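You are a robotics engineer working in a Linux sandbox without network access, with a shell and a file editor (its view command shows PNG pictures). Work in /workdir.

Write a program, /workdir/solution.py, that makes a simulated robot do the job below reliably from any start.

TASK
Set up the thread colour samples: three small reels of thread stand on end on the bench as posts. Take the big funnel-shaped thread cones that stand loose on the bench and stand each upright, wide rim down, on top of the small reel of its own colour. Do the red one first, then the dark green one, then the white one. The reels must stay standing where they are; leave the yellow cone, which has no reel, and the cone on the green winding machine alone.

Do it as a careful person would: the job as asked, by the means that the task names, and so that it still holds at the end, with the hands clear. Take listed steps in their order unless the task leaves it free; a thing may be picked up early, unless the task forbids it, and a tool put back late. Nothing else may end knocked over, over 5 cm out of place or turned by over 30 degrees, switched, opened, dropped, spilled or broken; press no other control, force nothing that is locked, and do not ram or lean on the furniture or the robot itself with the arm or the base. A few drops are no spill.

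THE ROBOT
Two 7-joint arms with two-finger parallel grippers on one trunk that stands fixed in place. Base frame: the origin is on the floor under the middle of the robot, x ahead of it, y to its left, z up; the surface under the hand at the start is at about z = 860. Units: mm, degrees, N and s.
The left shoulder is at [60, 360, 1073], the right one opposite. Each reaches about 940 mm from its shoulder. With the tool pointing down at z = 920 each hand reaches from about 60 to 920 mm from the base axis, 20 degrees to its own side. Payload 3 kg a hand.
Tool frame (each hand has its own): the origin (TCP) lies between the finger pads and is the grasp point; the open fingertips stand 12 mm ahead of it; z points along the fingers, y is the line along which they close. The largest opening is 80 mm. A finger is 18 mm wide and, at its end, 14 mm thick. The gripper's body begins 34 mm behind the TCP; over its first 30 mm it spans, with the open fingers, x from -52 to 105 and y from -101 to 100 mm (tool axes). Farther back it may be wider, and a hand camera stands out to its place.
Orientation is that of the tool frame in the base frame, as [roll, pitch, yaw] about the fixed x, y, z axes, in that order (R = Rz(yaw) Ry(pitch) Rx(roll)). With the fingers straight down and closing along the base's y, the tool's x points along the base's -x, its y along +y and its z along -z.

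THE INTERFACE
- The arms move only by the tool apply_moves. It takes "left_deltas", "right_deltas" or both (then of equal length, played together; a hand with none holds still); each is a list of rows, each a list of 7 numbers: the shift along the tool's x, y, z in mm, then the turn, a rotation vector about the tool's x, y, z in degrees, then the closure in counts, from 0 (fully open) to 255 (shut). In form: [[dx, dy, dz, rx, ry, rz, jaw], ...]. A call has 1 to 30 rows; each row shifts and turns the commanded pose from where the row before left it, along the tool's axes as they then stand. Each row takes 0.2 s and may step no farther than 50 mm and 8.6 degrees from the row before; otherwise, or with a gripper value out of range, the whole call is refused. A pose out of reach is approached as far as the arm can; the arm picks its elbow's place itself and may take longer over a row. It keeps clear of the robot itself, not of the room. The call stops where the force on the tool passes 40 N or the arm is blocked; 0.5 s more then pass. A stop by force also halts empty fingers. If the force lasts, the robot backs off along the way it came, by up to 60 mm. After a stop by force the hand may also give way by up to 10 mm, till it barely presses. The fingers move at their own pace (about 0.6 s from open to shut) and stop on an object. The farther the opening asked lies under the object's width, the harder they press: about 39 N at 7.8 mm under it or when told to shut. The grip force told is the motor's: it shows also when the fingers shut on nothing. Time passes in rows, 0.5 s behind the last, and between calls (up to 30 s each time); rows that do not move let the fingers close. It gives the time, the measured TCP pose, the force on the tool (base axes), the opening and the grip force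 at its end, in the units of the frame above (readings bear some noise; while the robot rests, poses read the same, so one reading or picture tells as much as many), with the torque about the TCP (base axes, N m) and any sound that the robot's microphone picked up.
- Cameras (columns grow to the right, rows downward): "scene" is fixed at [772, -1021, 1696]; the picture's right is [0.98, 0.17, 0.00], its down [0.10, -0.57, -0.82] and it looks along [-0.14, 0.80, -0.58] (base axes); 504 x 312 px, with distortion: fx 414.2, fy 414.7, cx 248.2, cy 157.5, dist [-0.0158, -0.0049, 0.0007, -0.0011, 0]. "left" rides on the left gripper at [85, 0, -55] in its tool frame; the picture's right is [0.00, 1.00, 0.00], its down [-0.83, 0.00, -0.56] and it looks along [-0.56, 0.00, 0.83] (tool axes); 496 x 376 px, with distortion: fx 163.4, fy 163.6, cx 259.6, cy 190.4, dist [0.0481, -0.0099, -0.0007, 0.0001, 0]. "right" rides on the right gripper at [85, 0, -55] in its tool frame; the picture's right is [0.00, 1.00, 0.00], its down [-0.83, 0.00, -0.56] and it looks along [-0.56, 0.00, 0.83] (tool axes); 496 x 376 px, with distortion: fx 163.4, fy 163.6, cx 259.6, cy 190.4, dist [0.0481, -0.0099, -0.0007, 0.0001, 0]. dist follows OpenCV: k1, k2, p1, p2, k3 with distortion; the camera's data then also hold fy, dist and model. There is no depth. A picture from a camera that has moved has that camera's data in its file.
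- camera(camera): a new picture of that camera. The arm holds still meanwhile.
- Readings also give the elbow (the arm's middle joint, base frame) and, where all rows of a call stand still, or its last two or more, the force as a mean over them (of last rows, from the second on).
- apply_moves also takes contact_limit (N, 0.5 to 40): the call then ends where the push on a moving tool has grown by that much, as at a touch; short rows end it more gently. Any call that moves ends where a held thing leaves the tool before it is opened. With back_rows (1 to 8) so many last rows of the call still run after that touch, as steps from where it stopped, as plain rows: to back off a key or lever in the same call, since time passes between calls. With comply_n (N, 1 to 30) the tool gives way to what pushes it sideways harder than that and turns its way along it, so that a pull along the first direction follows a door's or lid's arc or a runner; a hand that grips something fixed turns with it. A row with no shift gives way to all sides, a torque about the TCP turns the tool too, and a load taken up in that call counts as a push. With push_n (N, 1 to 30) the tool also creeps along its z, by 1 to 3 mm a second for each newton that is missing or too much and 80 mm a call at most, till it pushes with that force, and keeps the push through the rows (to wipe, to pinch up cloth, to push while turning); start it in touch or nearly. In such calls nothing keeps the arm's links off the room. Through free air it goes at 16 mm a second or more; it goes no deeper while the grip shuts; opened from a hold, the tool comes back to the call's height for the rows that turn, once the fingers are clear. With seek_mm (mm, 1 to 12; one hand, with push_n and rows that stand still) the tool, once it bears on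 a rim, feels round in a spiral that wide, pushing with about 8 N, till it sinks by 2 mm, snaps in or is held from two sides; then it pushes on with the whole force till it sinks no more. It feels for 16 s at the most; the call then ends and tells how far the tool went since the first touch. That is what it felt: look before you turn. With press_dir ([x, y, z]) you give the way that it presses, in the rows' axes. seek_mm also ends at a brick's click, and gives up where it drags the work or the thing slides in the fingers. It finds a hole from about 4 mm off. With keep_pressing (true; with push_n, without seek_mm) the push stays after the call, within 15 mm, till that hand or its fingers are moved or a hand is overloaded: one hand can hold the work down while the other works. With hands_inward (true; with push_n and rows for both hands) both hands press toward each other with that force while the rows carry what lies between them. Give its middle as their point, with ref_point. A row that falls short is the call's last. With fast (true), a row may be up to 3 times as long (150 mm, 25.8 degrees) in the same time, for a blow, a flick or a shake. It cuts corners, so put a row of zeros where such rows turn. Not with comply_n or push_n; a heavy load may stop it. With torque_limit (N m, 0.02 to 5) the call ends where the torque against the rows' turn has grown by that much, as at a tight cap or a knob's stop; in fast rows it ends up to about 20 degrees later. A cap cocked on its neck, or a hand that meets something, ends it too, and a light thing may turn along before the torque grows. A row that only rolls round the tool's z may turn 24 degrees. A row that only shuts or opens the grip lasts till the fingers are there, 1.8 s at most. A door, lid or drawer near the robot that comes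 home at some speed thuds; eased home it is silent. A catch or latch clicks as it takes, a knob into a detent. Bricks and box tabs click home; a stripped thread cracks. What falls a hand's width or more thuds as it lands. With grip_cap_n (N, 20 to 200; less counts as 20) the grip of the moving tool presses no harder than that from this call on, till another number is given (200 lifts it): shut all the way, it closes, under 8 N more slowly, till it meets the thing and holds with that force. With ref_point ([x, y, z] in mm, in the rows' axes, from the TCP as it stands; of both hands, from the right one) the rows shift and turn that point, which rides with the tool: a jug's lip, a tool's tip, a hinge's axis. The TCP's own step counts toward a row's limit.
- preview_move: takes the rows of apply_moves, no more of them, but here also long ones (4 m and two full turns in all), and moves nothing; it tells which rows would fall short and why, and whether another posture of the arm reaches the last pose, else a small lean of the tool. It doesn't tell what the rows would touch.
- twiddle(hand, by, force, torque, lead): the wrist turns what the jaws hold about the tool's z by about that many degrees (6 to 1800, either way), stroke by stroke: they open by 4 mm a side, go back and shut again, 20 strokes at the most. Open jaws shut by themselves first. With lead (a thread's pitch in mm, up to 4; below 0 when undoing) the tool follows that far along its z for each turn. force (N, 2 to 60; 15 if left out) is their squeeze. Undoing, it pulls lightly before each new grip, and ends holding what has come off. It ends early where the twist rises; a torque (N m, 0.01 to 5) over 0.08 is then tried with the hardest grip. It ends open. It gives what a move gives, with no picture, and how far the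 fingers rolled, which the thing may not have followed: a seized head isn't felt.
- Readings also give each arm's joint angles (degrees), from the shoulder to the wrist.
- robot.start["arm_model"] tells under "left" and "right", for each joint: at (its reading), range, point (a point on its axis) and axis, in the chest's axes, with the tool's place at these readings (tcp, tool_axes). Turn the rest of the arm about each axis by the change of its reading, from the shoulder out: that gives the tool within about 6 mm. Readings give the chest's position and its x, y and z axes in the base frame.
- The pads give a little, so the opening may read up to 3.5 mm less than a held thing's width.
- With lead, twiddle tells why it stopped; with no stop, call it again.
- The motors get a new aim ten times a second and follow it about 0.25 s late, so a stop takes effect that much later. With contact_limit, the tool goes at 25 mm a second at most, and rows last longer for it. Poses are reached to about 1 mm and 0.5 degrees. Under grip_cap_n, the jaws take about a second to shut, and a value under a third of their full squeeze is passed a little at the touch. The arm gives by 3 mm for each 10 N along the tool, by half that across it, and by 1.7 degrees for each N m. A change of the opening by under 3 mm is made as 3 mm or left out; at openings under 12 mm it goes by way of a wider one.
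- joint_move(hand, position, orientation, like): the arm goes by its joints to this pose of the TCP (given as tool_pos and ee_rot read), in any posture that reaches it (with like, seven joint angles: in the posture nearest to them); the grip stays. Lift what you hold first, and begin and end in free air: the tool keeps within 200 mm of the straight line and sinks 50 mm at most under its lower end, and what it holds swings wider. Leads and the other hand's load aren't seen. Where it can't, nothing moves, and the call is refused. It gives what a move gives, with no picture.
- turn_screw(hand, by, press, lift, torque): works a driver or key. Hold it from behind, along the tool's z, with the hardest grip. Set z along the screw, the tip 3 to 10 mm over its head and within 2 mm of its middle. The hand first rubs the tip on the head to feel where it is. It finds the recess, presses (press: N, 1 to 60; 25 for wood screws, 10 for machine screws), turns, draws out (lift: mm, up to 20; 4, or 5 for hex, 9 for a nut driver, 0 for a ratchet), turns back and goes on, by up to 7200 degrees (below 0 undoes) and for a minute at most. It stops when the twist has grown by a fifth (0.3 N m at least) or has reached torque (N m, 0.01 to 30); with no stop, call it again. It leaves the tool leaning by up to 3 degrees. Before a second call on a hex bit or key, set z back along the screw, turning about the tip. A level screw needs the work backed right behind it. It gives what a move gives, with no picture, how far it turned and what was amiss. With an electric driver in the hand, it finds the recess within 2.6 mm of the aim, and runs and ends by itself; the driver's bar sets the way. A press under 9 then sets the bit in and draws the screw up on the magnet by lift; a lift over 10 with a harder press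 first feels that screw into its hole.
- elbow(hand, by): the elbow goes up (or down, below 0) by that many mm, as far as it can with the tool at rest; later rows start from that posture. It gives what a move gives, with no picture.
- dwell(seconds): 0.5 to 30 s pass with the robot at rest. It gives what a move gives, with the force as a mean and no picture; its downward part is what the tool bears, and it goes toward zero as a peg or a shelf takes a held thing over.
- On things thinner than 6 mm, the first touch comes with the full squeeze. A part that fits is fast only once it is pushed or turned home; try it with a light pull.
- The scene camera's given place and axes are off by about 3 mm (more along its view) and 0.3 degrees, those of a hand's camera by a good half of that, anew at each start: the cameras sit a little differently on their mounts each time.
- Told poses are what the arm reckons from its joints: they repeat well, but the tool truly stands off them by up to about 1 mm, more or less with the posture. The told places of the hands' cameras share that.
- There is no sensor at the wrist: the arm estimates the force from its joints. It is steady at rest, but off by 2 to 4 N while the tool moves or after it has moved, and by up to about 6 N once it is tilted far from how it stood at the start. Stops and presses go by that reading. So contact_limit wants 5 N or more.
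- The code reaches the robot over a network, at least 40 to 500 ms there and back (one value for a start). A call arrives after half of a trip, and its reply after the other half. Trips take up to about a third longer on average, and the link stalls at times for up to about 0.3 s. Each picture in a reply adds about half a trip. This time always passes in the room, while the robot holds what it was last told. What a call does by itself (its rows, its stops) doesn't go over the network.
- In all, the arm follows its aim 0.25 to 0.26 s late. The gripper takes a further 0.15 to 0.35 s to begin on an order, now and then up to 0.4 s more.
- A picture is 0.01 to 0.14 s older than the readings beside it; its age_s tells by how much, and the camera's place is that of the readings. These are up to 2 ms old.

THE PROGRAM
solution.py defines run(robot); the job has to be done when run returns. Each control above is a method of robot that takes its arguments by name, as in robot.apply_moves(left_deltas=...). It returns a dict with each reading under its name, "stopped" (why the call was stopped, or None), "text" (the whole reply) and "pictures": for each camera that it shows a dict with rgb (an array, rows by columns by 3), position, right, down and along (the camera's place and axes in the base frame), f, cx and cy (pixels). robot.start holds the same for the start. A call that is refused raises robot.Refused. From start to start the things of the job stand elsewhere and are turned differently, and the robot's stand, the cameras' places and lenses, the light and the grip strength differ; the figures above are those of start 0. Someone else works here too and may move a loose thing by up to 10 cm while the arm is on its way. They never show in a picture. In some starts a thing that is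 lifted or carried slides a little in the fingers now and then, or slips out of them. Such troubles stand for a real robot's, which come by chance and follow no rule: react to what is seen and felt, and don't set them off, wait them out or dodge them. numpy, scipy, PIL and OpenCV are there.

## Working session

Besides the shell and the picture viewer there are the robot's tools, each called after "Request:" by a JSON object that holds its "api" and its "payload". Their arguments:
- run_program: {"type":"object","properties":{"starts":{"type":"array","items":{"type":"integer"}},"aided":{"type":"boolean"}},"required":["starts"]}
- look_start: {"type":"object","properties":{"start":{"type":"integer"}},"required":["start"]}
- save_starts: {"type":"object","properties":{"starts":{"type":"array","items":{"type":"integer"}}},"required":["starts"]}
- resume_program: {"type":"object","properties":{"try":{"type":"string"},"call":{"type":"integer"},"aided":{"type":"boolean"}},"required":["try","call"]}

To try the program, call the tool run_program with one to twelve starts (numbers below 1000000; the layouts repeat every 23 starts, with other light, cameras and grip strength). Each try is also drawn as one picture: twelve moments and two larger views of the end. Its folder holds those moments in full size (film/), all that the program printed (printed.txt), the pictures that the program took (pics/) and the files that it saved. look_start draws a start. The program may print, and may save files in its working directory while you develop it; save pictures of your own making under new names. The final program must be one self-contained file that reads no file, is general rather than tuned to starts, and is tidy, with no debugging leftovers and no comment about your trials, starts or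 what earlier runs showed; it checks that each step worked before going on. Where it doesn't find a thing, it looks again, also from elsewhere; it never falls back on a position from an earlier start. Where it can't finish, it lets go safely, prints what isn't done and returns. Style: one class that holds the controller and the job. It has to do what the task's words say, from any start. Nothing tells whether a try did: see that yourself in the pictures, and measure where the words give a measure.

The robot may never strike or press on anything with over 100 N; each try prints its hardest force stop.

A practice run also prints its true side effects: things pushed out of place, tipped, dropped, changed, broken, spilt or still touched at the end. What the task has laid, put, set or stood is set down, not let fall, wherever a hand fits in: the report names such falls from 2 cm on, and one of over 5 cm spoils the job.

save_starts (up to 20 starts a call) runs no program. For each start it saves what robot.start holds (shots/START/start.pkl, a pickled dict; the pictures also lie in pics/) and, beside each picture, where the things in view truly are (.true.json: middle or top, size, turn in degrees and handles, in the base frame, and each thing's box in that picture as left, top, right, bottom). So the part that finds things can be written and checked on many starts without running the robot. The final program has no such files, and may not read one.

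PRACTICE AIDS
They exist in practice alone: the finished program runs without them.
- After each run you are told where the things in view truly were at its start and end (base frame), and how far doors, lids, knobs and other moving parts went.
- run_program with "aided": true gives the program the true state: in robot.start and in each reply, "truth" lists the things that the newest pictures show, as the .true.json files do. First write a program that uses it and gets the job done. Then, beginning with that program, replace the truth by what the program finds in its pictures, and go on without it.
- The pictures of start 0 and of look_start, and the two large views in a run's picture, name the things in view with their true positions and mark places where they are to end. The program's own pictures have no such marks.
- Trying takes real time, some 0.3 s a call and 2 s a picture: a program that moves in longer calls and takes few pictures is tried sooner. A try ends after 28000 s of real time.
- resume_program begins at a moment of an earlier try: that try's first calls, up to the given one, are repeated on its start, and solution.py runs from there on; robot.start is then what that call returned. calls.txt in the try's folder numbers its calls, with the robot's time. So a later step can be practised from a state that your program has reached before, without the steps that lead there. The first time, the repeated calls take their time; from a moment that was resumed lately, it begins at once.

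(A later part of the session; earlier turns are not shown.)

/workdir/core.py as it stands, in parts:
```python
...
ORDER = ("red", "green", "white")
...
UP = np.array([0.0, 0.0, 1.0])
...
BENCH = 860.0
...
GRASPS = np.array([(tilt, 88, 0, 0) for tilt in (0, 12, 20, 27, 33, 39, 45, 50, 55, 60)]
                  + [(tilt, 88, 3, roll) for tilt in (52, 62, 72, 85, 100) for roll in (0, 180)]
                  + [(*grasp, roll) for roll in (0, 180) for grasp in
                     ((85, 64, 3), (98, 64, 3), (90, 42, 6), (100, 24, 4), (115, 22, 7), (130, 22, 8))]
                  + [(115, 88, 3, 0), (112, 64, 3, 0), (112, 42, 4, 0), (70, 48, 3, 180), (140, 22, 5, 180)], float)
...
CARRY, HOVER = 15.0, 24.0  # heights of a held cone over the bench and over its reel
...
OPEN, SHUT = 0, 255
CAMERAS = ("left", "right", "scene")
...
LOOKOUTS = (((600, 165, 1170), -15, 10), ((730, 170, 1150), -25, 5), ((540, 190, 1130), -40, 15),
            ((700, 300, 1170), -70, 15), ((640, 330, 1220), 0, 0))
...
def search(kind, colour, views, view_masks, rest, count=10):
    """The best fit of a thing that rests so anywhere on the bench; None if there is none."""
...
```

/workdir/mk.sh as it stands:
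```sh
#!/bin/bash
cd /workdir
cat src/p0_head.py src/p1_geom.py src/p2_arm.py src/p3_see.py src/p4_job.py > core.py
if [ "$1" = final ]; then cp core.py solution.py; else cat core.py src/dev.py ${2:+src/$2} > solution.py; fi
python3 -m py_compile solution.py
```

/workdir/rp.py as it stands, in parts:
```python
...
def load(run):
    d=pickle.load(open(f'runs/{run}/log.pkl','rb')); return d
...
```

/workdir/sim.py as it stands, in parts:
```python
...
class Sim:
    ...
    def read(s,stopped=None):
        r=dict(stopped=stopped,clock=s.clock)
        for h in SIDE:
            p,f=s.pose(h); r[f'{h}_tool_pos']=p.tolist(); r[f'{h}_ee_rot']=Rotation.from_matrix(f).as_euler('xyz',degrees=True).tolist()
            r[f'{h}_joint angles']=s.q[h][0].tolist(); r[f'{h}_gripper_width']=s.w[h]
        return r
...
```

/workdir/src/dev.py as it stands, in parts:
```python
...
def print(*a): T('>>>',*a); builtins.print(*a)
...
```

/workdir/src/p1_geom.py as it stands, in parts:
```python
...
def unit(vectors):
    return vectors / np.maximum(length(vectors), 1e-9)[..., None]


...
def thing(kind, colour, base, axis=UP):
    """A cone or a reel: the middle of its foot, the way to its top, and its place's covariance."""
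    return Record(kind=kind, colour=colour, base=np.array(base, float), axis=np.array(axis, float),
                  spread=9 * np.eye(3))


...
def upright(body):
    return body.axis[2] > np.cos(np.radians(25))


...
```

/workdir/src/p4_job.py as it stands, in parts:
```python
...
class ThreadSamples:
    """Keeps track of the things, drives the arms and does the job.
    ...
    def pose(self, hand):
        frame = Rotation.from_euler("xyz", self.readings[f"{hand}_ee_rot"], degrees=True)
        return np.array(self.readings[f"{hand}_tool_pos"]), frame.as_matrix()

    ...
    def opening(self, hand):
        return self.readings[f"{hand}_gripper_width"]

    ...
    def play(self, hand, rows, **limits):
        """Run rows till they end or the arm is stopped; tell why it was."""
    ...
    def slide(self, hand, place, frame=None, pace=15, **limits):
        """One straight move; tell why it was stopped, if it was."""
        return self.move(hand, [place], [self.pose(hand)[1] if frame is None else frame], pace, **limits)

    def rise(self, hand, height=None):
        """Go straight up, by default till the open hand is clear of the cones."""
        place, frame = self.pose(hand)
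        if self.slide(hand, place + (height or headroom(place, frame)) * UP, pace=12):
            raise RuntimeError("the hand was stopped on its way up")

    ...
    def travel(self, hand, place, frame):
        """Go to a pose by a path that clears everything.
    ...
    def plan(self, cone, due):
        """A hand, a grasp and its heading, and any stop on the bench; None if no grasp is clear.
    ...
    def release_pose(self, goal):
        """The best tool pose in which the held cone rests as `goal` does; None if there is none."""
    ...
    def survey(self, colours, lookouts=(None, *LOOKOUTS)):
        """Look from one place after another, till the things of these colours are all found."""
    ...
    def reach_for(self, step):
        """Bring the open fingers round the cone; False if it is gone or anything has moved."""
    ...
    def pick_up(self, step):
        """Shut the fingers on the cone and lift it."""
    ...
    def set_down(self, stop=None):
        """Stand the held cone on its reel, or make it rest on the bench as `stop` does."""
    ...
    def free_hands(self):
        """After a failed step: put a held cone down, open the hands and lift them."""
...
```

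View /workdir/runs/012_start1007/film.png

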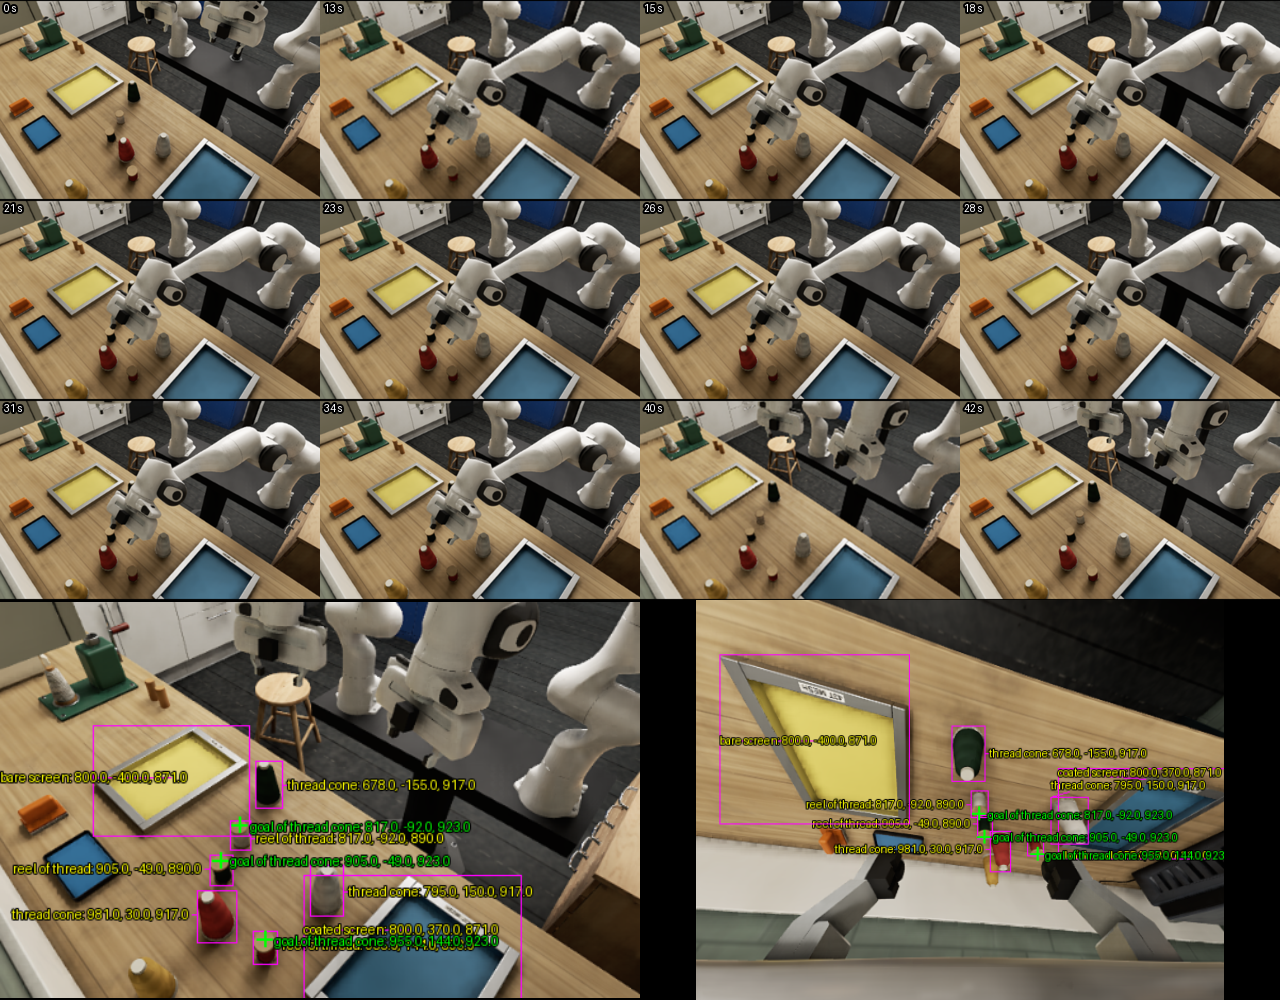

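```bash
cd /workdir && cut -c1-190 runs/012_start1007/trace.txt | sed -n 1,16p; echo; cut -c1-190 runs/012_start1008/trace.txt | sed -n 18,42p
```

```text
     1.6 r rows  3 [599.6, -164.5, 1169.8] [180.0, 9.8, -164.9] q[15, -4, 5, 111, -1, 63, 5] w80.0 F[-0.5, -1.0, 1.3] 
     3.3 l rows  4 [599.7, 165.5, 1169.8] [-179.8, 10.0, 164.9] q[14, -4, 6, 111, 0, 63, 5] w80.0 F[0.8, 0.5, 0.6] 
LOOK0 l/r/s 1.8s cr[912,57,860] 0.95/3.0 cg[676,-156,860] 0.98/3.0 cy[1133,52,860] 0.93/3.0 cw[793,151,860] 0.98/3.0 rr[954,145,860] 0.85/1.6 rg[905,-48,860] 0.92/2.0 rw[816,-91,860] 0.94/2.
PLAN P 3s r l [45] 0.42374574213611993 0.11813990700000021
     9.3 r rows  7 [560.6, -400.3, 1199.1] [179.8, 15.0, -134.8] q[8, -17, -14, 120, 8, 67, -54] w80.0 F[-1.0, 1.5, 2.1] 
    12.6 l rows 10 [911.6, 57.6, 1026.7] [179.6, 44.8, -179.8] q[24, 58, -6, 51, -22, 31, 38] w80.0 F[1.5, 0.6, -0.9] 
LOOK1 l 0.3s cr[981,27,860] -0.11/0.9 cy[1134,50,860] 0.91/1.0 rr[955,143,860] 0.98/1.0 rg[904,-52,860] 0.99/0.8 
>>> The red cone: no clear grasp takes the red cone where it belongs.
LOOK2 l/r/s 0.3s cr[980,28,860] 0.94/3.0 cg[676,-155,860] 0.98/1.0 cy[1133,50,860] 0.90/3.0 cw[793,151,860] 0.91/2.0 rr[955,143,860] 0.89/1.7 rg[904,-52,860] 0.91/1.7 rw[815,-91,860] 0.98/0.
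>>> The red cone: no clear grasp takes the red cone where it belongs.
LOOK3 l/r/s 0.3s cr[980,28,860] 0.95/3.0 cg[675,-155,860] 0.98/1.0 cy[1133,50,860] 0.92/3.0 cw[793,151,860] 0.91/2.0 rr[955,143,860] 0.90/1.7 rg[904,-52,860] 0.93/1.8 rw[815,-90,860] 0.98/0.
>>> The red cone: no clear grasp takes the red cone where it belongs.
LOOK4 l/r/s 0.3s cr[980,28,860] 0.94/3.0 cg[675,-154,860] 0.98/1.0 cy[1133,49,860] 0.91/3.0 cw[793,151,860] 0.92/2.0 rr[955,143,860] 0.90/1.7 rg[904,-52,860] 0.91/1.8 rw[814,-90,860] 0.98/0.
>>> The red cone: no clear grasp takes the red cone where it belongs.
LOOK5 l/r/s 0.3s cr[980,28,860] 0.95/3.0 cg[675,-154,860] 0.98/1.0 cy[1133,49,860] 0.91/3.0 cw[793,152,860] 0.91/2.0 rr[955,143,860] 0.90/1.7 rg[904,-52,860] 0.91/1.8 rw[814,-90,860] 0.99/0.
>>> The red cone: no clear grasp takes the red cone where it belongs.

    27.8 l rows  3 [859.9, 125.1, 1015.7] [-179.4, 19.6, 158.2] q[12, 49, 6, 60, -3, 53, -5] w43.5 F[0.8, 0.7, -1.0] 
    30.4 l rows 16 [860.1, 125.6, 1007.6] [-179.4, 19.6, 158.2] q[12, 49, 6, 60, -3, 52, -5] w43.5 F[1.4, 1.1, -0.4] stopped in row 9 (left hand): the force on the tool changed by as much as
    31.9 l rows 11 [860.0, 125.7, 1007.5] [-179.5, 19.6, 158.1] q[12, 49, 6, 60, -3, 52, -5] w43.5 F[0.9, 0.9, -0.5] stopped in row 5 (left hand): the force on the tool changed by as much as
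LOOK4 l 0.1s cr[859,126,922]t1 HELD 0.99/1.0 cy~0.97/0.2 rr~0.97/0.3 rg[856,-27,860] 0.99/1.0 rw[820,-152,860] 0.85/1.0 
    33.6 l rows  1 [860.0, 125.7, 1007.5] [-179.4, 19.6, 158.2] q[12, 49, 6, 60, -3, 52, -5] w80.0 F[0.8, 1.1, -1.1] 
    35.5 l rows  5 [860.1, 124.8, 1065.4] [-179.5, 19.6, 158.1] q[12, 48, 6, 53, -2, 60, -5] w80.0 F[1.1, 1.0, 0.0] 
LOOK5 l 0.1s cr[862,124,920] 0.99/1.0 cy[1012,119,860] 1.00/0.8 rr~0.85/0.1 rg[856,-27,860] 0.98/0.9 rw[820,-153,860] 0.94/1.0 
PLAN P 36s g r [27] 17.101390464797024 0.10873162900000022
    39.6 l rows 13 [560.8, 401.2, 1200.2] [-179.8, 15.1, 135.1] q[-10, -16, 0, 120, 13, 68, -58] w80.0 F[1.2, 0.5, -0.6] 
    43.0 r rows 12 [665.0, -175.0, 1006.5] [179.8, 26.8, -162.9] q[13, 10, 4, 126, -1, 17, 0] w80.0 F[1.9, 3.4, -0.3] 
LOOK6 r 0.3s cr~0.94/0.5 cg[750,-184,860] 0.09/1.0 cy[1012,119,860] 0.87/1.0 cw~0.95/0.4 rr[861,125,860] 0.93/1.0 rg[856,-27,860] 0.92/1.0 
PLAN P 43s g r [33] 14.273949029940065 0.11091162299999979
    46.0 r rows  7 [749.5, -184.3, 1005.9] [-179.8, 33.1, -165.7] q[12, 21, 2, 113, -3, 13, 2] w80.0 F[2.0, 5.4, -0.9] 
LOOK7 r 0.1s cr[863,123,920] 1.00/1.0 cg[749,-184,860] 1.00/1.0 cy[1012,119,860] 0.86/1.0 rr[861,125,860] 0.93/1.0 rg[856,-27,860] 0.93/1.0 
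    47.3 r rows  1 [749.5, -184.3, 993.4] [-179.8, 33.2, -165.7] q[12, 22, 2, 113, -3, 12, 2] w80.0 F[2.1, 3.4, -0.2] 
    50.0 r rows 10 [749.3, -184.5, 947.4] [179.8, 32.8, -165.9] q[12, 27, 2, 113, -3, 7, 2] w80.0 F[2.1, 2.6, -2.2] 
LOOK8 r 0.2s cr[864,124,920] 1.00/1.0 cg[750,-184,860] 0.88/1.0 rr[861,124,860] 0.92/1.0 rg~0.69/1.0 
    52.4 r rows  1 [749.0, -184.6, 947.5] [179.7, 32.8, -166.0] q[12, 27, 2, 114, -3, 7, 2] w44.9 F[1.0, 2.3, -2.4] 
    53.5 r rows  2 [749.2, -184.6, 962.6] [179.7, 32.8, -166.0] q[12, 25, 2, 113, -3, 8, 2] w44.9 F[0.1, 3.1, -4.4] 
    57.1 r rows  8 [737.6, -47.1, 962.1] [-178.7, 32.6, -153.5] q[21, 31, 3, 105, -7, 12, 4] w44.9 F[0.7, 2.4, -4.4] 
    58.7 r rows  4 [778.6, -36.3, 1032.0] [-178.9, 32.8, -153.6] q[20, 32, 5, 92, -5, 24, 1] w24.9 F[-0.1, 4.4, -4.3] stopped in row 4 (right hand): the held thing left the tool; the command
>>> The green cone: the cone slipped out of the fingers.
    60.2 r rows  1 [778.6, -36.2, 1031.9] [-178.9, 32.9, -153.6] q[20, 32, 5, 92, -5, 24, 1] w80.0 F[-0.1, 4.6, -4.2] 
    61.5 r rows  3 [778.7, -36.7, 1064.4] [-178.9, 32.9, -153.6] q[20, 30, 6, 90, -5, 28, 1] w80.0 F[-1.5, 4.6, -3.0] 
LOOK9 l/r/s 1.0s cr[864,123,920] 0.92/2.7 cg[792,-68,892]t98 0.37/3.0 cy[1012,119,860] 0.98/2.9 cw[607,41,860] 0.95/2.0 rr[862,124,860] 0.85/1.4 rg[856,-26,860] 0.92/2.1 rw~0.56/2.0 
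```

View /workdir/runs/012_start1003/film.png

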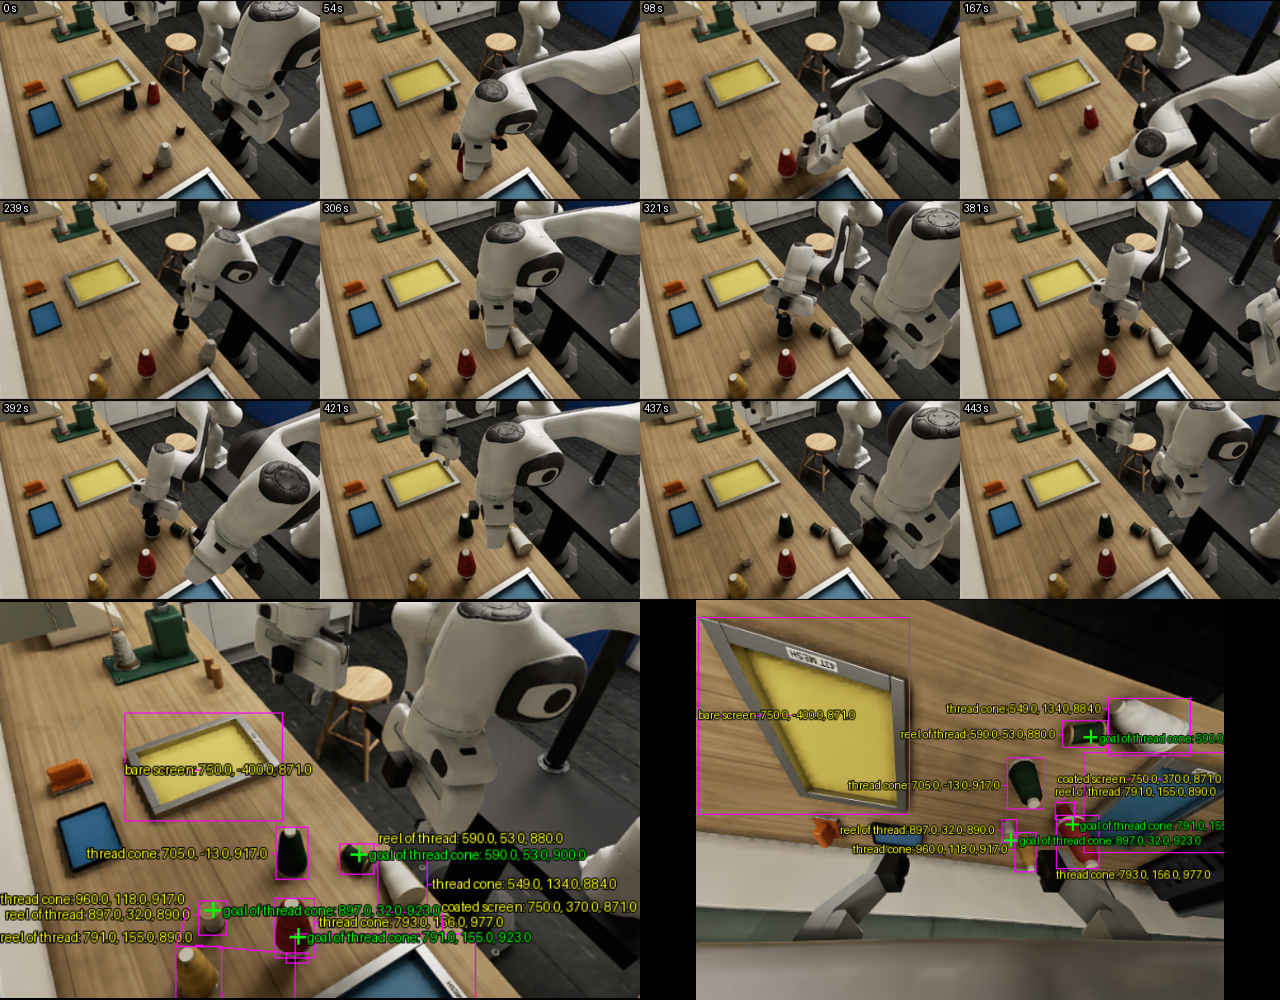

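```bash
cd /workdir && grep -n "" runs/012_start1003/trace.txt | grep -v "LOOK" | sed 's/ F\[[^]]*\]//; s/stopped in row/st/; s/ (left hand)//; s/ (right hand)//' | awk -F: '$1>62 && $1<215' | cut -c1-130
```

```text
64:    87.6 l rows  1 [585.7, 60.1, 1008.2] [-179.8, 20.0, 138.4] q[5, 7, 24, 127, 4, 27, -16] w79.9 
65:    89.2 l rows  5 [585.4, 59.3, 1065.9] [-179.7, 20.0, 138.5] q[5, 2, 25, 124, 6, 35, -17] w79.9 
67:PLAN P 89s w l [39] -38.913122669527844 0.10835272899999993
68:    92.3 l rows  9 [707.2, 138.8, 1015.0] [179.8, 38.7, 140.8] q[-2, 18, 23, 118, 34, 11, -52] w79.9 
70:    93.6 l rows  2 [706.0, 139.0, 993.6] [179.7, 39.3, 140.8] q[-4, 20, 26, 119, 37, 7, -56] w79.9 
71:    96.2 l rows 10 [704.3, 138.9, 948.0] [-179.8, 39.0, 141.1] q[-6, 26, 30, 119, 39, 2, -61] w79.9 
73:    98.1 l rows  1 [704.3, 139.0, 948.1] [-179.9, 39.0, 141.0] q[-6, 26, 30, 119, 39, 2, -61] w45.0 
74:    99.1 l rows  2 [705.0, 138.7, 962.4] [-179.8, 38.9, 141.1] q[-5, 24, 28, 119, 38, 4, -59] w45.0 
75:   101.7 l rows 12 [700.5, 129.3, 1032.7] [-179.9, 39.0, 141.1] q[-1, 15, 23, 119, 33, 12, -50] w10.1 st 5: the held thing left
76:>>> The white cone: the cone slipped out of the fingers.
77:   103.1 l rows  1 [700.5, 129.3, 1032.6] [-179.9, 39.0, 141.1] q[-1, 15, 23, 119, 33, 12, -50] w79.9 
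78:   104.2 l rows  3 [700.2, 129.5, 1064.0] [-179.8, 38.9, 141.1] q[0, 12, 22, 118, 30, 16, -46] w79.9 
80:PLAN P 104s r l [20] via [740. -80.] up -15.475081602884051 1.285711022000001
81:   110.7 l rows 10 [792.3, 157.1, 1066.1] [-180.0, 19.9, 164.6] q[13, 28, 3, 86, -2, 46, 1] w79.9 
83:   111.7 l rows  1 [791.6, 156.3, 1053.9] [180.0, 20.0, 164.6] q[13, 29, 3, 87, -2, 44, 1] w79.9 
84:   114.3 l rows 10 [791.6, 156.4, 1007.6] [180.0, 19.9, 164.6] q[13, 31, 3, 90, -2, 39, 1] w79.9 
86:   116.4 l rows  1 [791.5, 156.3, 1007.6] [180.0, 19.9, 164.6] q[13, 31, 3, 90, -2, 39, 1] w45.4 
87:   117.4 l rows  2 [791.2, 156.3, 1021.9] [180.0, 19.9, 164.6] q[13, 30, 3, 89, -2, 41, 1] w45.4 
88:   123.4 l rows 21 [739.4, -80.2, 962.8] [-179.9, 20.4, 166.8] q[33, 45, 1, 73, -12, 43, 28] w41.4 
89:   124.8 l rows 11 [739.3, -80.1, 962.7] [-179.9, 20.4, 166.8] q[33, 45, 1, 73, -12, 43, 28] w41.0 st 4: the force on the tool 
90:   126.2 l rows 11 [739.2, -80.1, 962.7] [-179.9, 20.4, 166.8] q[33, 45, 1, 73, -12, 43, 28] w41.0 st 4: the force on the tool 
91:   127.4 l rows  1 [739.2, -80.1, 962.6] [-179.9, 20.4, 166.8] q[33, 45, 1, 73, -12, 43, 28] w79.9 
92:   129.0 l rows  5 [739.3, -79.9, 1020.1] [180.0, 20.4, 166.8] q[33, 42, 2, 70, -11, 49, 26] w79.9 
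94:>>> The white cone: the cone slid too far in the fingers.
96:PLAN P 129s w LYING l [ 85  64   3 180] via [570. 170.] up 69.33812098930849 3.334785875999998
97:   137.5 l rows 17 [723.5, 207.3, 1007.0] [173.9, 12.7, 74.7] q[-12, 26, 26, 97, 3, 54, -95] w79.9 
99:   139.8 l rows  6 [723.4, 206.7, 929.7] [174.0, 12.7, 74.8] q[-11, 32, 24, 100, 1, 45, -96] w79.9 
100:   142.3 l rows  9 [724.1, 206.3, 892.4] [174.0, 12.7, 74.8] q[-10, 35, 24, 101, 0, 42, -96] w79.9 st 9: the force on the tool
101:   144.9 l rows 10 [723.1, 207.8, 1004.9] [174.0, 12.7, 74.8] q[-12, 26, 26, 98, 3, 54, -95] w79.9 
103:PLAN P 145s w LYING l [ 85  64   3 180] via [570. 170.] up 76.82443603418061 3.3709905770000006
104:   150.8 l rows  5 [723.0, 210.8, 999.7] [-179.9, 12.9, 77.0] q[-11, 29, 25, 92, 1, 62, -92] w79.9 
106:   152.8 l rows  5 [723.3, 211.2, 931.4] [-179.9, 12.9, 77.0] q[-10, 34, 24, 95, 0, 54, -93] w79.9 
107:   155.7 l rows 10 [723.9, 211.3, 891.5] [-179.9, 12.8, 76.5] q[-10, 38, 23, 95, -1, 50, -93] w79.9 st 10: the force on the to
108:   158.3 l rows 10 [723.0, 211.1, 999.8] [-179.9, 12.9, 76.5] q[-11, 29, 25, 92, 1, 62, -93] w79.9 
110:PLAN P 158s w LYING l [ 85  64   3 180] via [570. 170.] up 77.68965400724774 4.2352657639999975
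111:   165.4 l rows  7 [722.4, 213.3, 1000.4] [-179.9, 12.9, 77.7] q[-11, 29, 25, 92, 1, 62, -92] w79.9 
113:   167.4 l rows  5 [722.7, 213.5, 930.7] [179.5, 12.6, 77.5] q[-10, 34, 24, 96, 0, 53, -92] w79.9 
114:   170.0 l rows  9 [722.1, 213.5, 891.5] [-179.9, 12.9, 78.0] q[-10, 37, 23, 96, -1, 50, -92] w79.9 st 9: the force on the too
115:   172.7 l rows 10 [721.7, 213.3, 999.8] [-180.0, 12.9, 78.0] q[-11, 29, 25, 93, 1, 61, -92] w79.9 
117:PLAN P 173s w LYING l [ 85  64   3 180] via [570. 170.] up 78.09634576541546 4.444150476000004
118:   180.1 l rows  7 [722.1, 214.4, 1000.1] [-180.0, 13.0, 78.0] q[-11, 29, 25, 92, 1, 61, -92] w79.9 
120:   182.1 l rows  5 [722.0, 214.1, 931.1] [180.0, 12.5, 77.9] q[-10, 34, 24, 96, 0, 54, -92] w79.9 
121:   184.4 l rows  9 [723.4, 214.4, 891.2] [-180.0, 12.5, 78.3] q[-10, 37, 23, 96, -1, 50, -92] w79.9 
123:   185.7 l rows  1 [722.9, 214.3, 890.7] [179.8, 12.2, 78.3] q[-10, 37, 23, 96, -2, 49, -92] w79.9 
124:   187.4 l rows  1 [722.9, 213.7, 891.0] [179.8, 12.6, 78.2] q[-10, 37, 23, 96, -1, 49, -92] w50.4 
125:   188.6 l rows  3 [720.1, 213.9, 911.2] [-179.9, 13.0, 78.2] q[-10, 35, 24, 97, 0, 51, -92] w50.4 
127:   197.7 l rows 31 [570.2, 176.2, 934.6] [179.3, -45.6, -85.1] q[-3, 11, 14, 132, 65, 47, 54] w50.4 
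129:   199.2 l rows  2 [569.5, 174.0, 927.1] [179.5, -46.4, -85.2] q[-3, 12, 14, 132, 67, 46, 52] w50.4 
130:   200.4 l rows 16 [569.7, 174.3, 927.1] [179.5, -46.3, -85.2] q[-3, 12, 14, 132, 66, 46, 52] w50.4 st 3: the force on the too
131:   201.7 l rows 17 [569.7, 174.3, 927.0] [179.5, -46.3, -85.2] q[-3, 12, 14, 132, 66, 46, 52] w50.4 st 3: the force on the too
133:   203.2 l rows  1 [569.7, 174.4, 927.1] [179.5, -46.3, -85.2] q[-3, 12, 14, 132, 66, 46, 52] w79.9 
134:   205.2 l rows  7 [569.2, 174.6, 1001.7] [179.5, -46.3, -85.2] q[-3, 3, 13, 132, 61, 52, 62] w79.9 
136:PLAN P 205s r l [20] -27.0987098821004 0.09737641699999955
137:   211.4 l rows 21 [742.2, -84.2, 1006.3] [-179.9, 20.1, 152.9] q[24, 44, 14, 70, -16, 47, 14] w79.9 
139:   213.1 l rows  1 [739.1, -82.1, 992.7] [-179.9, 20.1, 152.9] q[24, 44, 14, 73, -16, 45, 14] w79.9 
140:   215.5 l rows  9 [740.0, -82.2, 947.9] [-179.9, 20.1, 152.9] q[24, 47, 13, 74, -17, 41, 15] w79.9 
142:   216.6 l rows  1 [739.0, -80.5, 948.7] [-179.9, 19.7, 152.9] q[24, 46, 13, 74, -16, 41, 15] w79.9 
143:   218.5 l rows  1 [739.1, -80.4, 948.5] [-179.9, 19.7, 152.9] q[24, 46, 13, 74, -16, 41, 15] w45.0 
144:   219.4 l rows  2 [738.7, -80.2, 963.3] [-179.9, 19.6, 152.9] q[24, 45, 13, 74, -16, 43, 14] w45.0 
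145:   223.9 l rows 12 [751.5, 64.4, 966.5] [177.1, 21.5, 140.7] q[6, 34, 19, 95, -12, 32, -9] w45.0 
146:   225.1 l rows  3 [770.9, 81.1, 1034.9] [177.7, 22.0, 140.8] q[4, 32, 21, 89, -9, 40, -13] w45.0 
147:   226.5 l rows  4 [793.6, 154.3, 1032.0] [-179.9, 19.8, 152.2] q[0, 32, 18, 87, -7, 43, -9] w45.0 
149:   228.1 l rows  3 [792.9, 154.9, 1016.8] [-180.0, 19.3, 152.2] q[1, 33, 18, 88, -7, 42, -9] w45.0 
150:   230.6 l rows 16 [793.4, 155.1, 1008.4] [-180.0, 19.3, 152.2] q[-1, 34, 19, 88, -9, 41, -8] w45.0 st 10: the force on the to
151:   232.1 l rows 11 [793.3, 155.1, 1008.4] [-180.0, 19.3, 152.2] q[-1, 34, 19, 88, -9, 42, -8] w45.0 st 5: the force on the too
153:   233.5 l rows  1 [793.3, 155.1, 1008.4] [-180.0, 19.3, 152.2] q[-1, 34, 19, 88, -9, 41, -8] w79.9 
154:   235.1 l rows  5 [792.6, 155.3, 1065.7] [-180.0, 19.3, 152.2] q[-1, 30, 20, 84, -8, 48, -9] w79.9 
156:PLAN P 235s g l [20] -30.0374331501484 0.09491111299999488
157:   238.5 l rows 11 [584.1, 56.6, 1067.0] [-179.8, 20.1, 150.0] q[4, 2, 26, 124, -1, 34, 1] w79.9 
159:   239.5 l rows  1 [584.6, 58.2, 1053.2] [-179.8, 20.2, 150.0] q[4, 3, 26, 125, -2, 32, 1] w79.9 
160:   242.0 l rows 10 [583.8, 58.6, 1007.9] [-179.8, 19.6, 150.0] q[4, 7, 26, 127, -6, 27, 4] w79.9 
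162:   244.2 l rows  1 [584.1, 58.9, 1008.2] [179.8, 19.6, 150.0] q[4, 7, 25, 127, -6, 27, 4] w45.4 
163:   245.2 l rows  2 [584.1, 58.9, 1023.0] [179.8, 19.6, 149.9] q[4, 6, 26, 126, -5, 29, 3] w45.4 
164:   248.3 l rows  7 [584.0, 59.5, 1032.5] [-179.9, 19.6, 150.4] q[4, 4, 26, 126, -4, 30, 3] w45.4 
166:   250.0 l rows  3 [583.4, 60.2, 1019.7] [-179.9, 19.1, 150.4] q[4, 6, 26, 126, -5, 29, 3] w45.4 
167:   252.8 l rows 16 [583.3, 60.0, 1008.4] [-179.9, 19.2, 150.4] q[5, 7, 25, 127, -6, 28, 4] w45.4 st 11: the force on the tool 
168:   254.2 l rows  9 [583.3, 60.0, 1008.4] [-179.9, 19.1, 150.4] q[5, 7, 25, 127, -6, 28, 4] w45.4 st 4: the force on the tool c
170:   255.6 l rows  1 [583.2, 60.0, 1008.4] [-179.9, 19.1, 150.4] q[5, 7, 25, 127, -6, 28, 4] w79.9 
171:   257.2 l rows  5 [583.1, 60.1, 1066.4] [-179.8, 19.1, 150.4] q[4, 2, 26, 124, -1, 36, 1] w79.9 
173:PLAN P 257s w l [39] -16.68690258072371 0.10095672399999955
174:   260.5 l rows 11 [563.4, 209.1, 1015.6] [179.7, 39.1, 163.2] q[10, -6, 11, 152, 19, -6, -15] w79.9 
176:   261.7 l rows  2 [561.1, 210.2, 991.9] [179.9, 38.7, 163.3] q[26, -3, -6, 153, 15, -9, -13] w79.9 
177:   264.1 l rows  9 [561.6, 208.5, 949.3] [-179.8, 38.8, 163.3] q[30, 5, -15, 154, -7, -17, 6] w79.9 
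179:   266.0 l rows  1 [561.8, 208.2, 948.9] [-179.6, 39.0, 163.5] q[30, 5, -15, 154, -8, -18, 7] w45.0 
180:   267.0 l rows  2 [561.8, 207.8, 963.8] [-179.7, 38.9, 163.4] q[31, 2, -16, 154, -6, -15, 5] w45.0 
181:   269.4 l rows 17 [561.0, 208.3, 1034.4] [-179.7, 39.0, 163.3] q[13, -10, 6, 152, 12, -2, -10] w34.2 st 4: the held thing lef
182:>>> The white cone: the cone slipped out of the fingers.
183:   271.1 l rows  1 [561.0, 208.6, 1034.4] [-179.7, 39.0, 163.4] q[12, -10, 7, 152, 12, -2, -9] w79.9 
184:   272.3 l rows  3 [561.3, 208.4, 1064.0] [-179.7, 39.0, 163.4] q[10, -14, 8, 151, 11, 3, -8] w79.9 
186:PLAN P 272s g LYING r [62 88  3  0] -78.30929067014617 0.19105872799999446
187:   276.7 l rows  7 [559.1, 400.5, 1200.3] [-179.9, 15.0, 135.0] q[13, -18, -19, 121, 6, 67, -53] w79.9 
188:   281.4 r rows 19 [716.9, -189.9, 1000.3] [179.9, -36.1, 101.6] q[10, 29, -5, 91, 41, 70, 66] w79.9 
190:   283.2 r rows  5 [715.9, -188.8, 927.2] [-179.8, -35.7, 101.1] q[10, 34, -4, 93, 43, 64, 62] w79.9 
191:   285.6 r rows  9 [716.8, -189.2, 883.0] [-179.8, -35.7, 101.1] q[9, 38, -3, 93, 44, 61, 59] w79.9 
193:   287.6 r rows  1 [716.7, -189.2, 882.8] [-179.7, -35.7, 101.0] q[9, 38, -3, 93, 44, 61, 59] w43.2 
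194:   288.9 r rows  3 [716.3, -189.2, 912.1] [-179.7, -35.5, 101.1] q[9, 36, -3, 93, 43, 63, 61] w43.2 
196:   295.1 r rows 21 [649.3, 39.0, 964.1] [-167.2, 46.0, -122.0] q[17, 29, 18, 119, 3, -13, -26] w42.8 
197:   296.4 r rows  3 [648.3, 38.9, 1031.4] [-166.7, 45.6, -121.2] q[15, 21, 20, 119, 3, -5, -26] w42.8 
198:   298.3 r rows  3 [584.7, 58.5, 1031.9] [179.8, 42.2, -141.4] q[41, 13, -2, 126, 7, -1, -6] w42.8 
202:   302.8 l rows  7 [600.2, 164.1, 1170.4] [179.9, 9.9, 165.2] q[18, -4, 2, 111, -1, 63, 6] w79.9 
204:   305.4 l rows  4 [729.3, 169.7, 1150.9] [-179.9, 5.1, 154.7] q[15, 23, 1, 77, 1, 75, -10] w79.9 
206:   308.8 l rows  7 [540.4, 190.9, 1128.6] [179.9, 15.1, 140.1] q[16, -16, 2, 132, 8, 51, -26] w79.9 
208:   312.0 l rows  8 [700.6, 299.0, 1170.3] [-179.7, 14.9, 109.8] q[11, 12, -10, 91, 17, 73, -74] w79.9 
210:   315.8 l rows 10 [639.6, 329.7, 1219.3] [180.0, 0.1, -179.7] q[15, 4, -13, 92, 1, 84, 3] w79.9 
212:>>> The green cone: cannot find the green reel.
213:   320.9 r rows 12 [708.8, -10.2, 964.8] [179.9, 36.5, -145.9] q[27, 29, 2, 108, 17, 6, -21] w42.8 
```

```bash
cd /workdir && cat > sl.py <<'E'
import re,glob,sys
for f in sorted(glob.glob('runs/*/trace.txt')):
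    L=open(f).read().split('\n'); prev={}; plan=''
    for i,l in enumerate(L):
        if l.startswith('PLAN'): plan=l[5:40].split(' via')[0]
        m=re.match(r'\s+([\d.]+) (\w) rows\s+(\d+) \[(.*?)\] .* w([\d.]+) ',l)
        if m:
            p=[float(x) for x in m[4].split(',')]
            if i+1<len(L) and 'slipped' in L[i+1]:
                col=re.search(r'The (\w+) cone',L[i+1]); q=prev[m[2]]
                look=next(x for x in L[i:] if x.startswith('LOOK'))
                c='c'+(re.search(r's (\w) ',plan) or re.search(r'PLAN (\w)','PLAN '+plan))[1]
                res=re.search(c+r'[\[(~][^ ]*',look); row=re.search(r'in row (\d+)',l)
                print(f[5:-10],re.sub(r' -?\d+\.\d{3,}.*','',plan)[:30],'| rows',m[3],'st',row and row[1],'z',round(p[2]),'d',[round(a-b) for a,b in zip(p,q)],'w',m[5],'->',res and res[0])
            prev[m[2]]=p
E
python3 sl.py
```

```text
Traceback (most recent call last):
  File "/workdir/sl.py", line 12, in <module>
    c='c'+(re.search(r's (\w) ',plan) or re.search(r'PLAN (\w)','PLAN '+plan))[1]
          ~~~~~~~~~~~~~~~~~~~~~~~~~~~~~~~~~~~~~~~~~~~~~~~~~~~~~~~~~~~~~~~~~~~~^^^
TypeError: 'NoneType' object is not subscriptable
```

```bash
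cd /workdir && sed -i "s/c='c'+.*/c='c'+col[1][0]/; s/col=re.search(r'The (\\\\w+) cone',L\[i+1\])/col=re.search(r'(red|green|white)',L[i+1]) or [0,'r']/" sl.py && python3 sl.py
```

```text
006_start2  | rows 21 st 4 z 1034 d [0, 0, 62] w 24.6 -> cr(0,1,0)
006_start5  | rows 33 st 5 z 1044 d [-28, -21, 71] w 0.0 -> cw(-1,1,0)t98/97
007_start12  | rows 17 st 9 z 1003 d [109, 51, 30] w 0.0 -> cr(-0,-4,0)t98/97
007_start12  | rows 3 st None z 1007 d [-59, -19, -12] w 0.0 -> cr(-1,1,0)
007_start15  | rows 15 st 12 z 1035 d [26, 179, 63] w 0.0 -> cg(1,-3,0)
007_start15  | rows 26 st 11 z 1059 d [-21, -140, 86] w 23.0 -> None
007_start7  | rows 19 st 14 z 1017 d [162, -43, 44] w 19.7 -> cg(2,3,0)t98/97
009_start2  | rows 20 st 4 z 1023 d [-58, -21, 60] w 0.0 -> cr(0,2,0)
009_start23  | rows 7 st 5 z 1018 d [11, 1, 56] w 0.0 -> None
010_start51  | rows 19 st 7 z 1029 d [18, -18, 66] w 34.9 -> cr(-1,3,0)t98/97
011_start2 P 3s r r [45] | rows 20 st 12 z 1023 d [-131, 88, 61] w 0.0 -> cr(-5,1,0)t98/97
011_start2 P 70s r LYING l [62 88  3  0]  | rows 3 st 3 z 912 d [0, 0, 29] w 26.8 -> cr(-3,-1,0)t98/97
011_start2 P 120s g l [27] | rows 14 st 10 z 963 d [25, 120, 0] w 33.2 -> cg(0,-0,0)
011_start51 P 46s g r [20] | rows 8 st 8 z 964 d [97, 73, 1] w 10.2 -> cg(0,-2,0)
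012_start1003 P 89s w l [39] | rows 12 st 5 z 1033 d [-4, -9, 70] w 10.1 -> cw[711,145,892]t98
012_start1003 P 257s w l [39] | rows 17 st 4 z 1034 d [-1, 0, 71] w 34.2 -> cw[557,189,892]t98
012_start1005 P 82s w r [20] | rows 15 st 5 z 1049 d [0, 0, 86] w 1.0 -> cw[700,168,860]
012_start1008 P 43s g r [33] | rows 4 st 4 z 1032 d [41, 11, 70] w 24.9 -> cg[792,-68,892]t98
012_start1009 P 79s g r [27] | rows 9 st 5 z 963 d [85, 34, 0] w 23.4 -> cg[619,-159,860]
```

```bash
cd /workdir && python3 - <<'E'
s=open('sl.py').read()
s=s.replace("'| rows'","'rot',re.search(r'\\] \\[(.*?)\\]',l)[1],'| rows'").replace("re.sub(r' -?\\d+\\.\\d{3,}.*','',plan)[:30],","")
open('sl.py','w').write(s)
E
python3 sl.py; cat runs/012_start1008/calls.txt | sed -n 36,44p | cut -c1-200; ls runs/012_start1008 runs/012_start1008/film
```

```text
006_start2 rot 179.8, 45.2, -153.0 | rows 21 st 4 z 1034 d [0, 0, 62] w 24.6 -> cr(0,1,0)
006_start5 rot 179.8, 26.8, -148.9 | rows 33 st 5 z 1044 d [-28, -21, 71] w 0.0 -> cw(-1,1,0)t98/97
007_start12 rot -179.8, 19.8, -158.5 | rows 17 st 9 z 1003 d [109, 51, 30] w 0.0 -> cr(-0,-4,0)t98/97
007_start12 rot -180.0, 19.8, 133.0 | rows 3 st None z 1007 d [-59, -19, -12] w 0.0 -> cr(-1,1,0)
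007_start15 rot -179.6, 19.9, 154.4 | rows 15 st 12 z 1035 d [26, 179, 63] w 0.0 -> cg(1,-3,0)
007_start15 rot -179.8, 27.4, 144.3 | rows 26 st 11 z 1059 d [-21, -140, 86] w 23.0 -> None
007_start7 rot 179.7, 39.2, -145.4 | rows 19 st 14 z 1017 d [162, -43, 44] w 19.7 -> cg(2,3,0)t98/97
009_start2 rot -179.6, 45.4, -152.8 | rows 20 st 4 z 1023 d [-58, -21, 60] w 0.0 -> cr(0,2,0)
009_start23 rot -179.6, 20.1, -144.6 | rows 7 st 5 z 1018 d [11, 1, 56] w 0.0 -> None
010_start51 rot 177.1, 11.8, 169.1 | rows 19 st 7 z 1029 d [18, -18, 66] w 34.9 -> cr(-1,3,0)t98/97
011_start2 rot 179.9, 45.3, -151.2 | rows 20 st 12 z 1023 d [-131, 88, 61] w 0.0 -> cr(-5,1,0)t98/97
011_start2 rot 179.9, -35.6, 23.5 | rows 3 st 3 z 912 d [0, 0, 29] w 26.8 -> cr(-3,-1,0)t98/97
011_start2 rot -179.5, 27.0, 160.8 | rows 14 st 10 z 963 d [25, 120, 0] w 33.2 -> cg(0,-0,0)
011_start51 rot 179.7, 19.9, -153.1 | rows 8 st 8 z 964 d [97, 73, 1] w 10.2 -> cg(0,-2,0)
012_start1003 rot -179.9, 39.0, 141.1 | rows 12 st 5 z 1033 d [-4, -9, 70] w 10.1 -> cw[711,145,892]t98
012_start1003 rot -179.7, 39.0, 163.3 | rows 17 st 4 z 1034 d [-1, 0, 71] w 34.2 -> cw[557,189,892]t98
012_start1005 rot 179.6, 19.5, -140.6 | rows 15 st 5 z 1049 d [0, 0, 86] w 1.0 -> cw[700,168,860]
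012_start1008 rot -178.9, 32.8, -153.6 | rows 4 st 4 z 1032 d [41, 11, 70] w 24.9 -> cg[792,-68,892]t98
012_start1009 rot -179.9, 26.6, -160.8 | rows 9 st 5 z 963 d [85, 34, 0] w 23.4 -> cg[619,-159,860]
36 53.5 s apply_moves
37 57.1 s apply_moves
38 58.7 s apply_moves
39 60.2 s apply_moves
40 61.5 s apply_moves
41 61.7 s camera
42 62.0 s camera
43 62.2 s camera
44 63.7 s camera
runs/012_start1008:
calls.txt
film
film.png
log.pkl
pics
printed.txt
solution.py
trace.txt

runs/012_start1008/film:
00_0s.png
01_11s.png
02_23s.png
03_32s.png
04_46s.png
05_59s.png
06_66s.png
07_68s.png
08_71s.png
09_73s.png
10_80s.png
11_81s.png
```

```bash
cd /workdir && cat > src/exp2.py <<'E'
class Exp(Dev):
    def choose_step(self,colour): return ThreadSamples.choose_step(self,colour)
    def run(self):
        self.survey((*ORDER,'yellow'),LOOKOUTS); out=[]
        for n,(H,v) in enumerate([(85,0),(85,25),(68,0),(68,25),(100,0),(85,-25),(68,-25),(85,0),(68,0),(120,0)]):
          try:
            col='green'
            for _ in range(4):
                self.survey([col]); cone=self.things['cone',col]
                step=self.plan(cone,due=False)
                if not self.reach_for(step): continue
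                self.pick_up(step)
                if upright(cone): break
                self.set_down(step.stop)
            hand=self.carrier; p,f=self.release_pose(thing('cone',col,[690,-60,BENCH]))
            self.travel(hand,p+CARRY*UP,f); self.rise(hand,H-CARRY)
            d=unit(f[:,2]*[1,1,0])*v
            p,f=self.pose(hand)
            if v: self.slide(hand,p-3*d)
            self.carrier=None; self.jaws[hand]=OPEN
            rows=[list(d@f)+[0,0,0,j] for j in (SHUT,SHUT,OPEN,OPEN,OPEN,OPEN)]
            self.play(hand,rows); self.missing.add(('cone',col)); self.look(*CAMERAS)
            t=self.last['cone',col]
            out.append((H,v,int(GRASPS[step.index[1],0]),t['tilt'],t['centre'][:2]))
          except Exception as e: out.append(str(e)); self.free_hands()
        print(out)
JOB=Exp
E
./mk.sh dev exp2.py
```

```text
(no output)
```

Request:
{"api": "run_program", "payload": {"starts": [1006], "aided": true}}

```text
start 1006: the program ran to its end; ended at 291 s after 208 calls; force stops 0; side effects: thread cone was dropped, not set down; picture: runs/013_start1006/film.png
truly, at the start (base frame, mm): thread cone middle [779.0, 107.0, 917.0], turned 134.0 degrees; reel of thread middle [879.0, 42.0, 890.0], turned 1.0 degrees; thread cone middle [625.0, -159.0, 917.0], turned -119.0 degrees; reel of thread middle [846.0, -143.0, 890.0], turned -30.0 degrees; thread cone middle [629.0, 73.0, 917.0], turned 58.0 degrees; reel of thread middle [897.0, -220.0, 890.0], turned -117.0 degrees; coated screen middle [750.0, 320.0, 871.0], turned -90.0 degrees; bare screen middle [750.0, -450.0, 871.0], turned -90.0 degrees
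truly, at the end (base frame, mm): thread cone middle [779.0, 107.0, 917.0], turned 134.0 degrees; reel of thread middle [879.0, 42.0, 890.0], turned 1.0 degrees; thread cone middle [690.0, -60.0, 917.0], turned -9.0 degrees; reel of thread middle [846.0, -143.0, 890.0], turned -30.0 degrees; thread cone middle [629.0, 76.0, 917.0], turned 56.0 degrees; reel of thread middle [897.0, -220.0, 890.0], turned -117.0 degrees; thread cone middle [1017.0, 0.0, 917.0], turned 180.0 degrees; coated screen middle [750.0, 320.0, 871.0], turned -90.0 degrees; exposure unit power switch middle [570.0, 670.0, 917.0], slid to -0.0 (shut 0.0, open 16.0); bare screen middle [750.0, -450.0, 871.0], turned -90.0 degrees
truly, parts that move: exposure unit power switch slides from 0 (shut) to 16 (open) mm: -0 at the start, -0 to -0 on the way, -0 at the end
[(85, 0, 20, 97, [545.0, 4.0]), (85, 25, 20, 0, [700.0, -55.0]), (68, 0, 20, 97, [600.0, -5.0]), (68, 25, 20, 0, [702.0, -55.0]), (100, 0, 20, 0, [689.0, -59.0]), (85, -25, 20, 0, [678.0, -63.0]), (68, -25, 20, 0, [689.0, -60.0]), (85, 0, 20, 0, [691.0, -61.0]), (68, 0, 20, 0, [692.0, -59.0]), (120, 0, 20, 0, [690.0, -60.0])]
cpu 56.3 clock 291.1
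```

```bash
cd /workdir && cat > src/exp3.py <<'E'
class Exp(Dev):
    def set_jaws(self,hand,closure):
        super().set_jaws(hand,closure)
        if closure==SHUT and self.opening(hand)>30:
            w=self.opening(hand); self.aim=w-6
            super().set_jaws(hand,int(round(255*(1-self.aim/80))))
    def play(self,hand,rows,**k):
        try: r=super().play(hand,rows,**k)
        finally: TRACE[-1]+=f" G{self.readings[hand+'_grasp_force']}"
        if hand==self.carrier and self.readings[hand+'_grasp_force']<5:
            self.missing.add(("cone", self.load.colour)); self.carrier=None
            raise RuntimeError("the cone slipped out of the fingers (force)")
        return r
JOB=Exp
E
./mk.sh dev exp3.py
```

```text
(no output)
```

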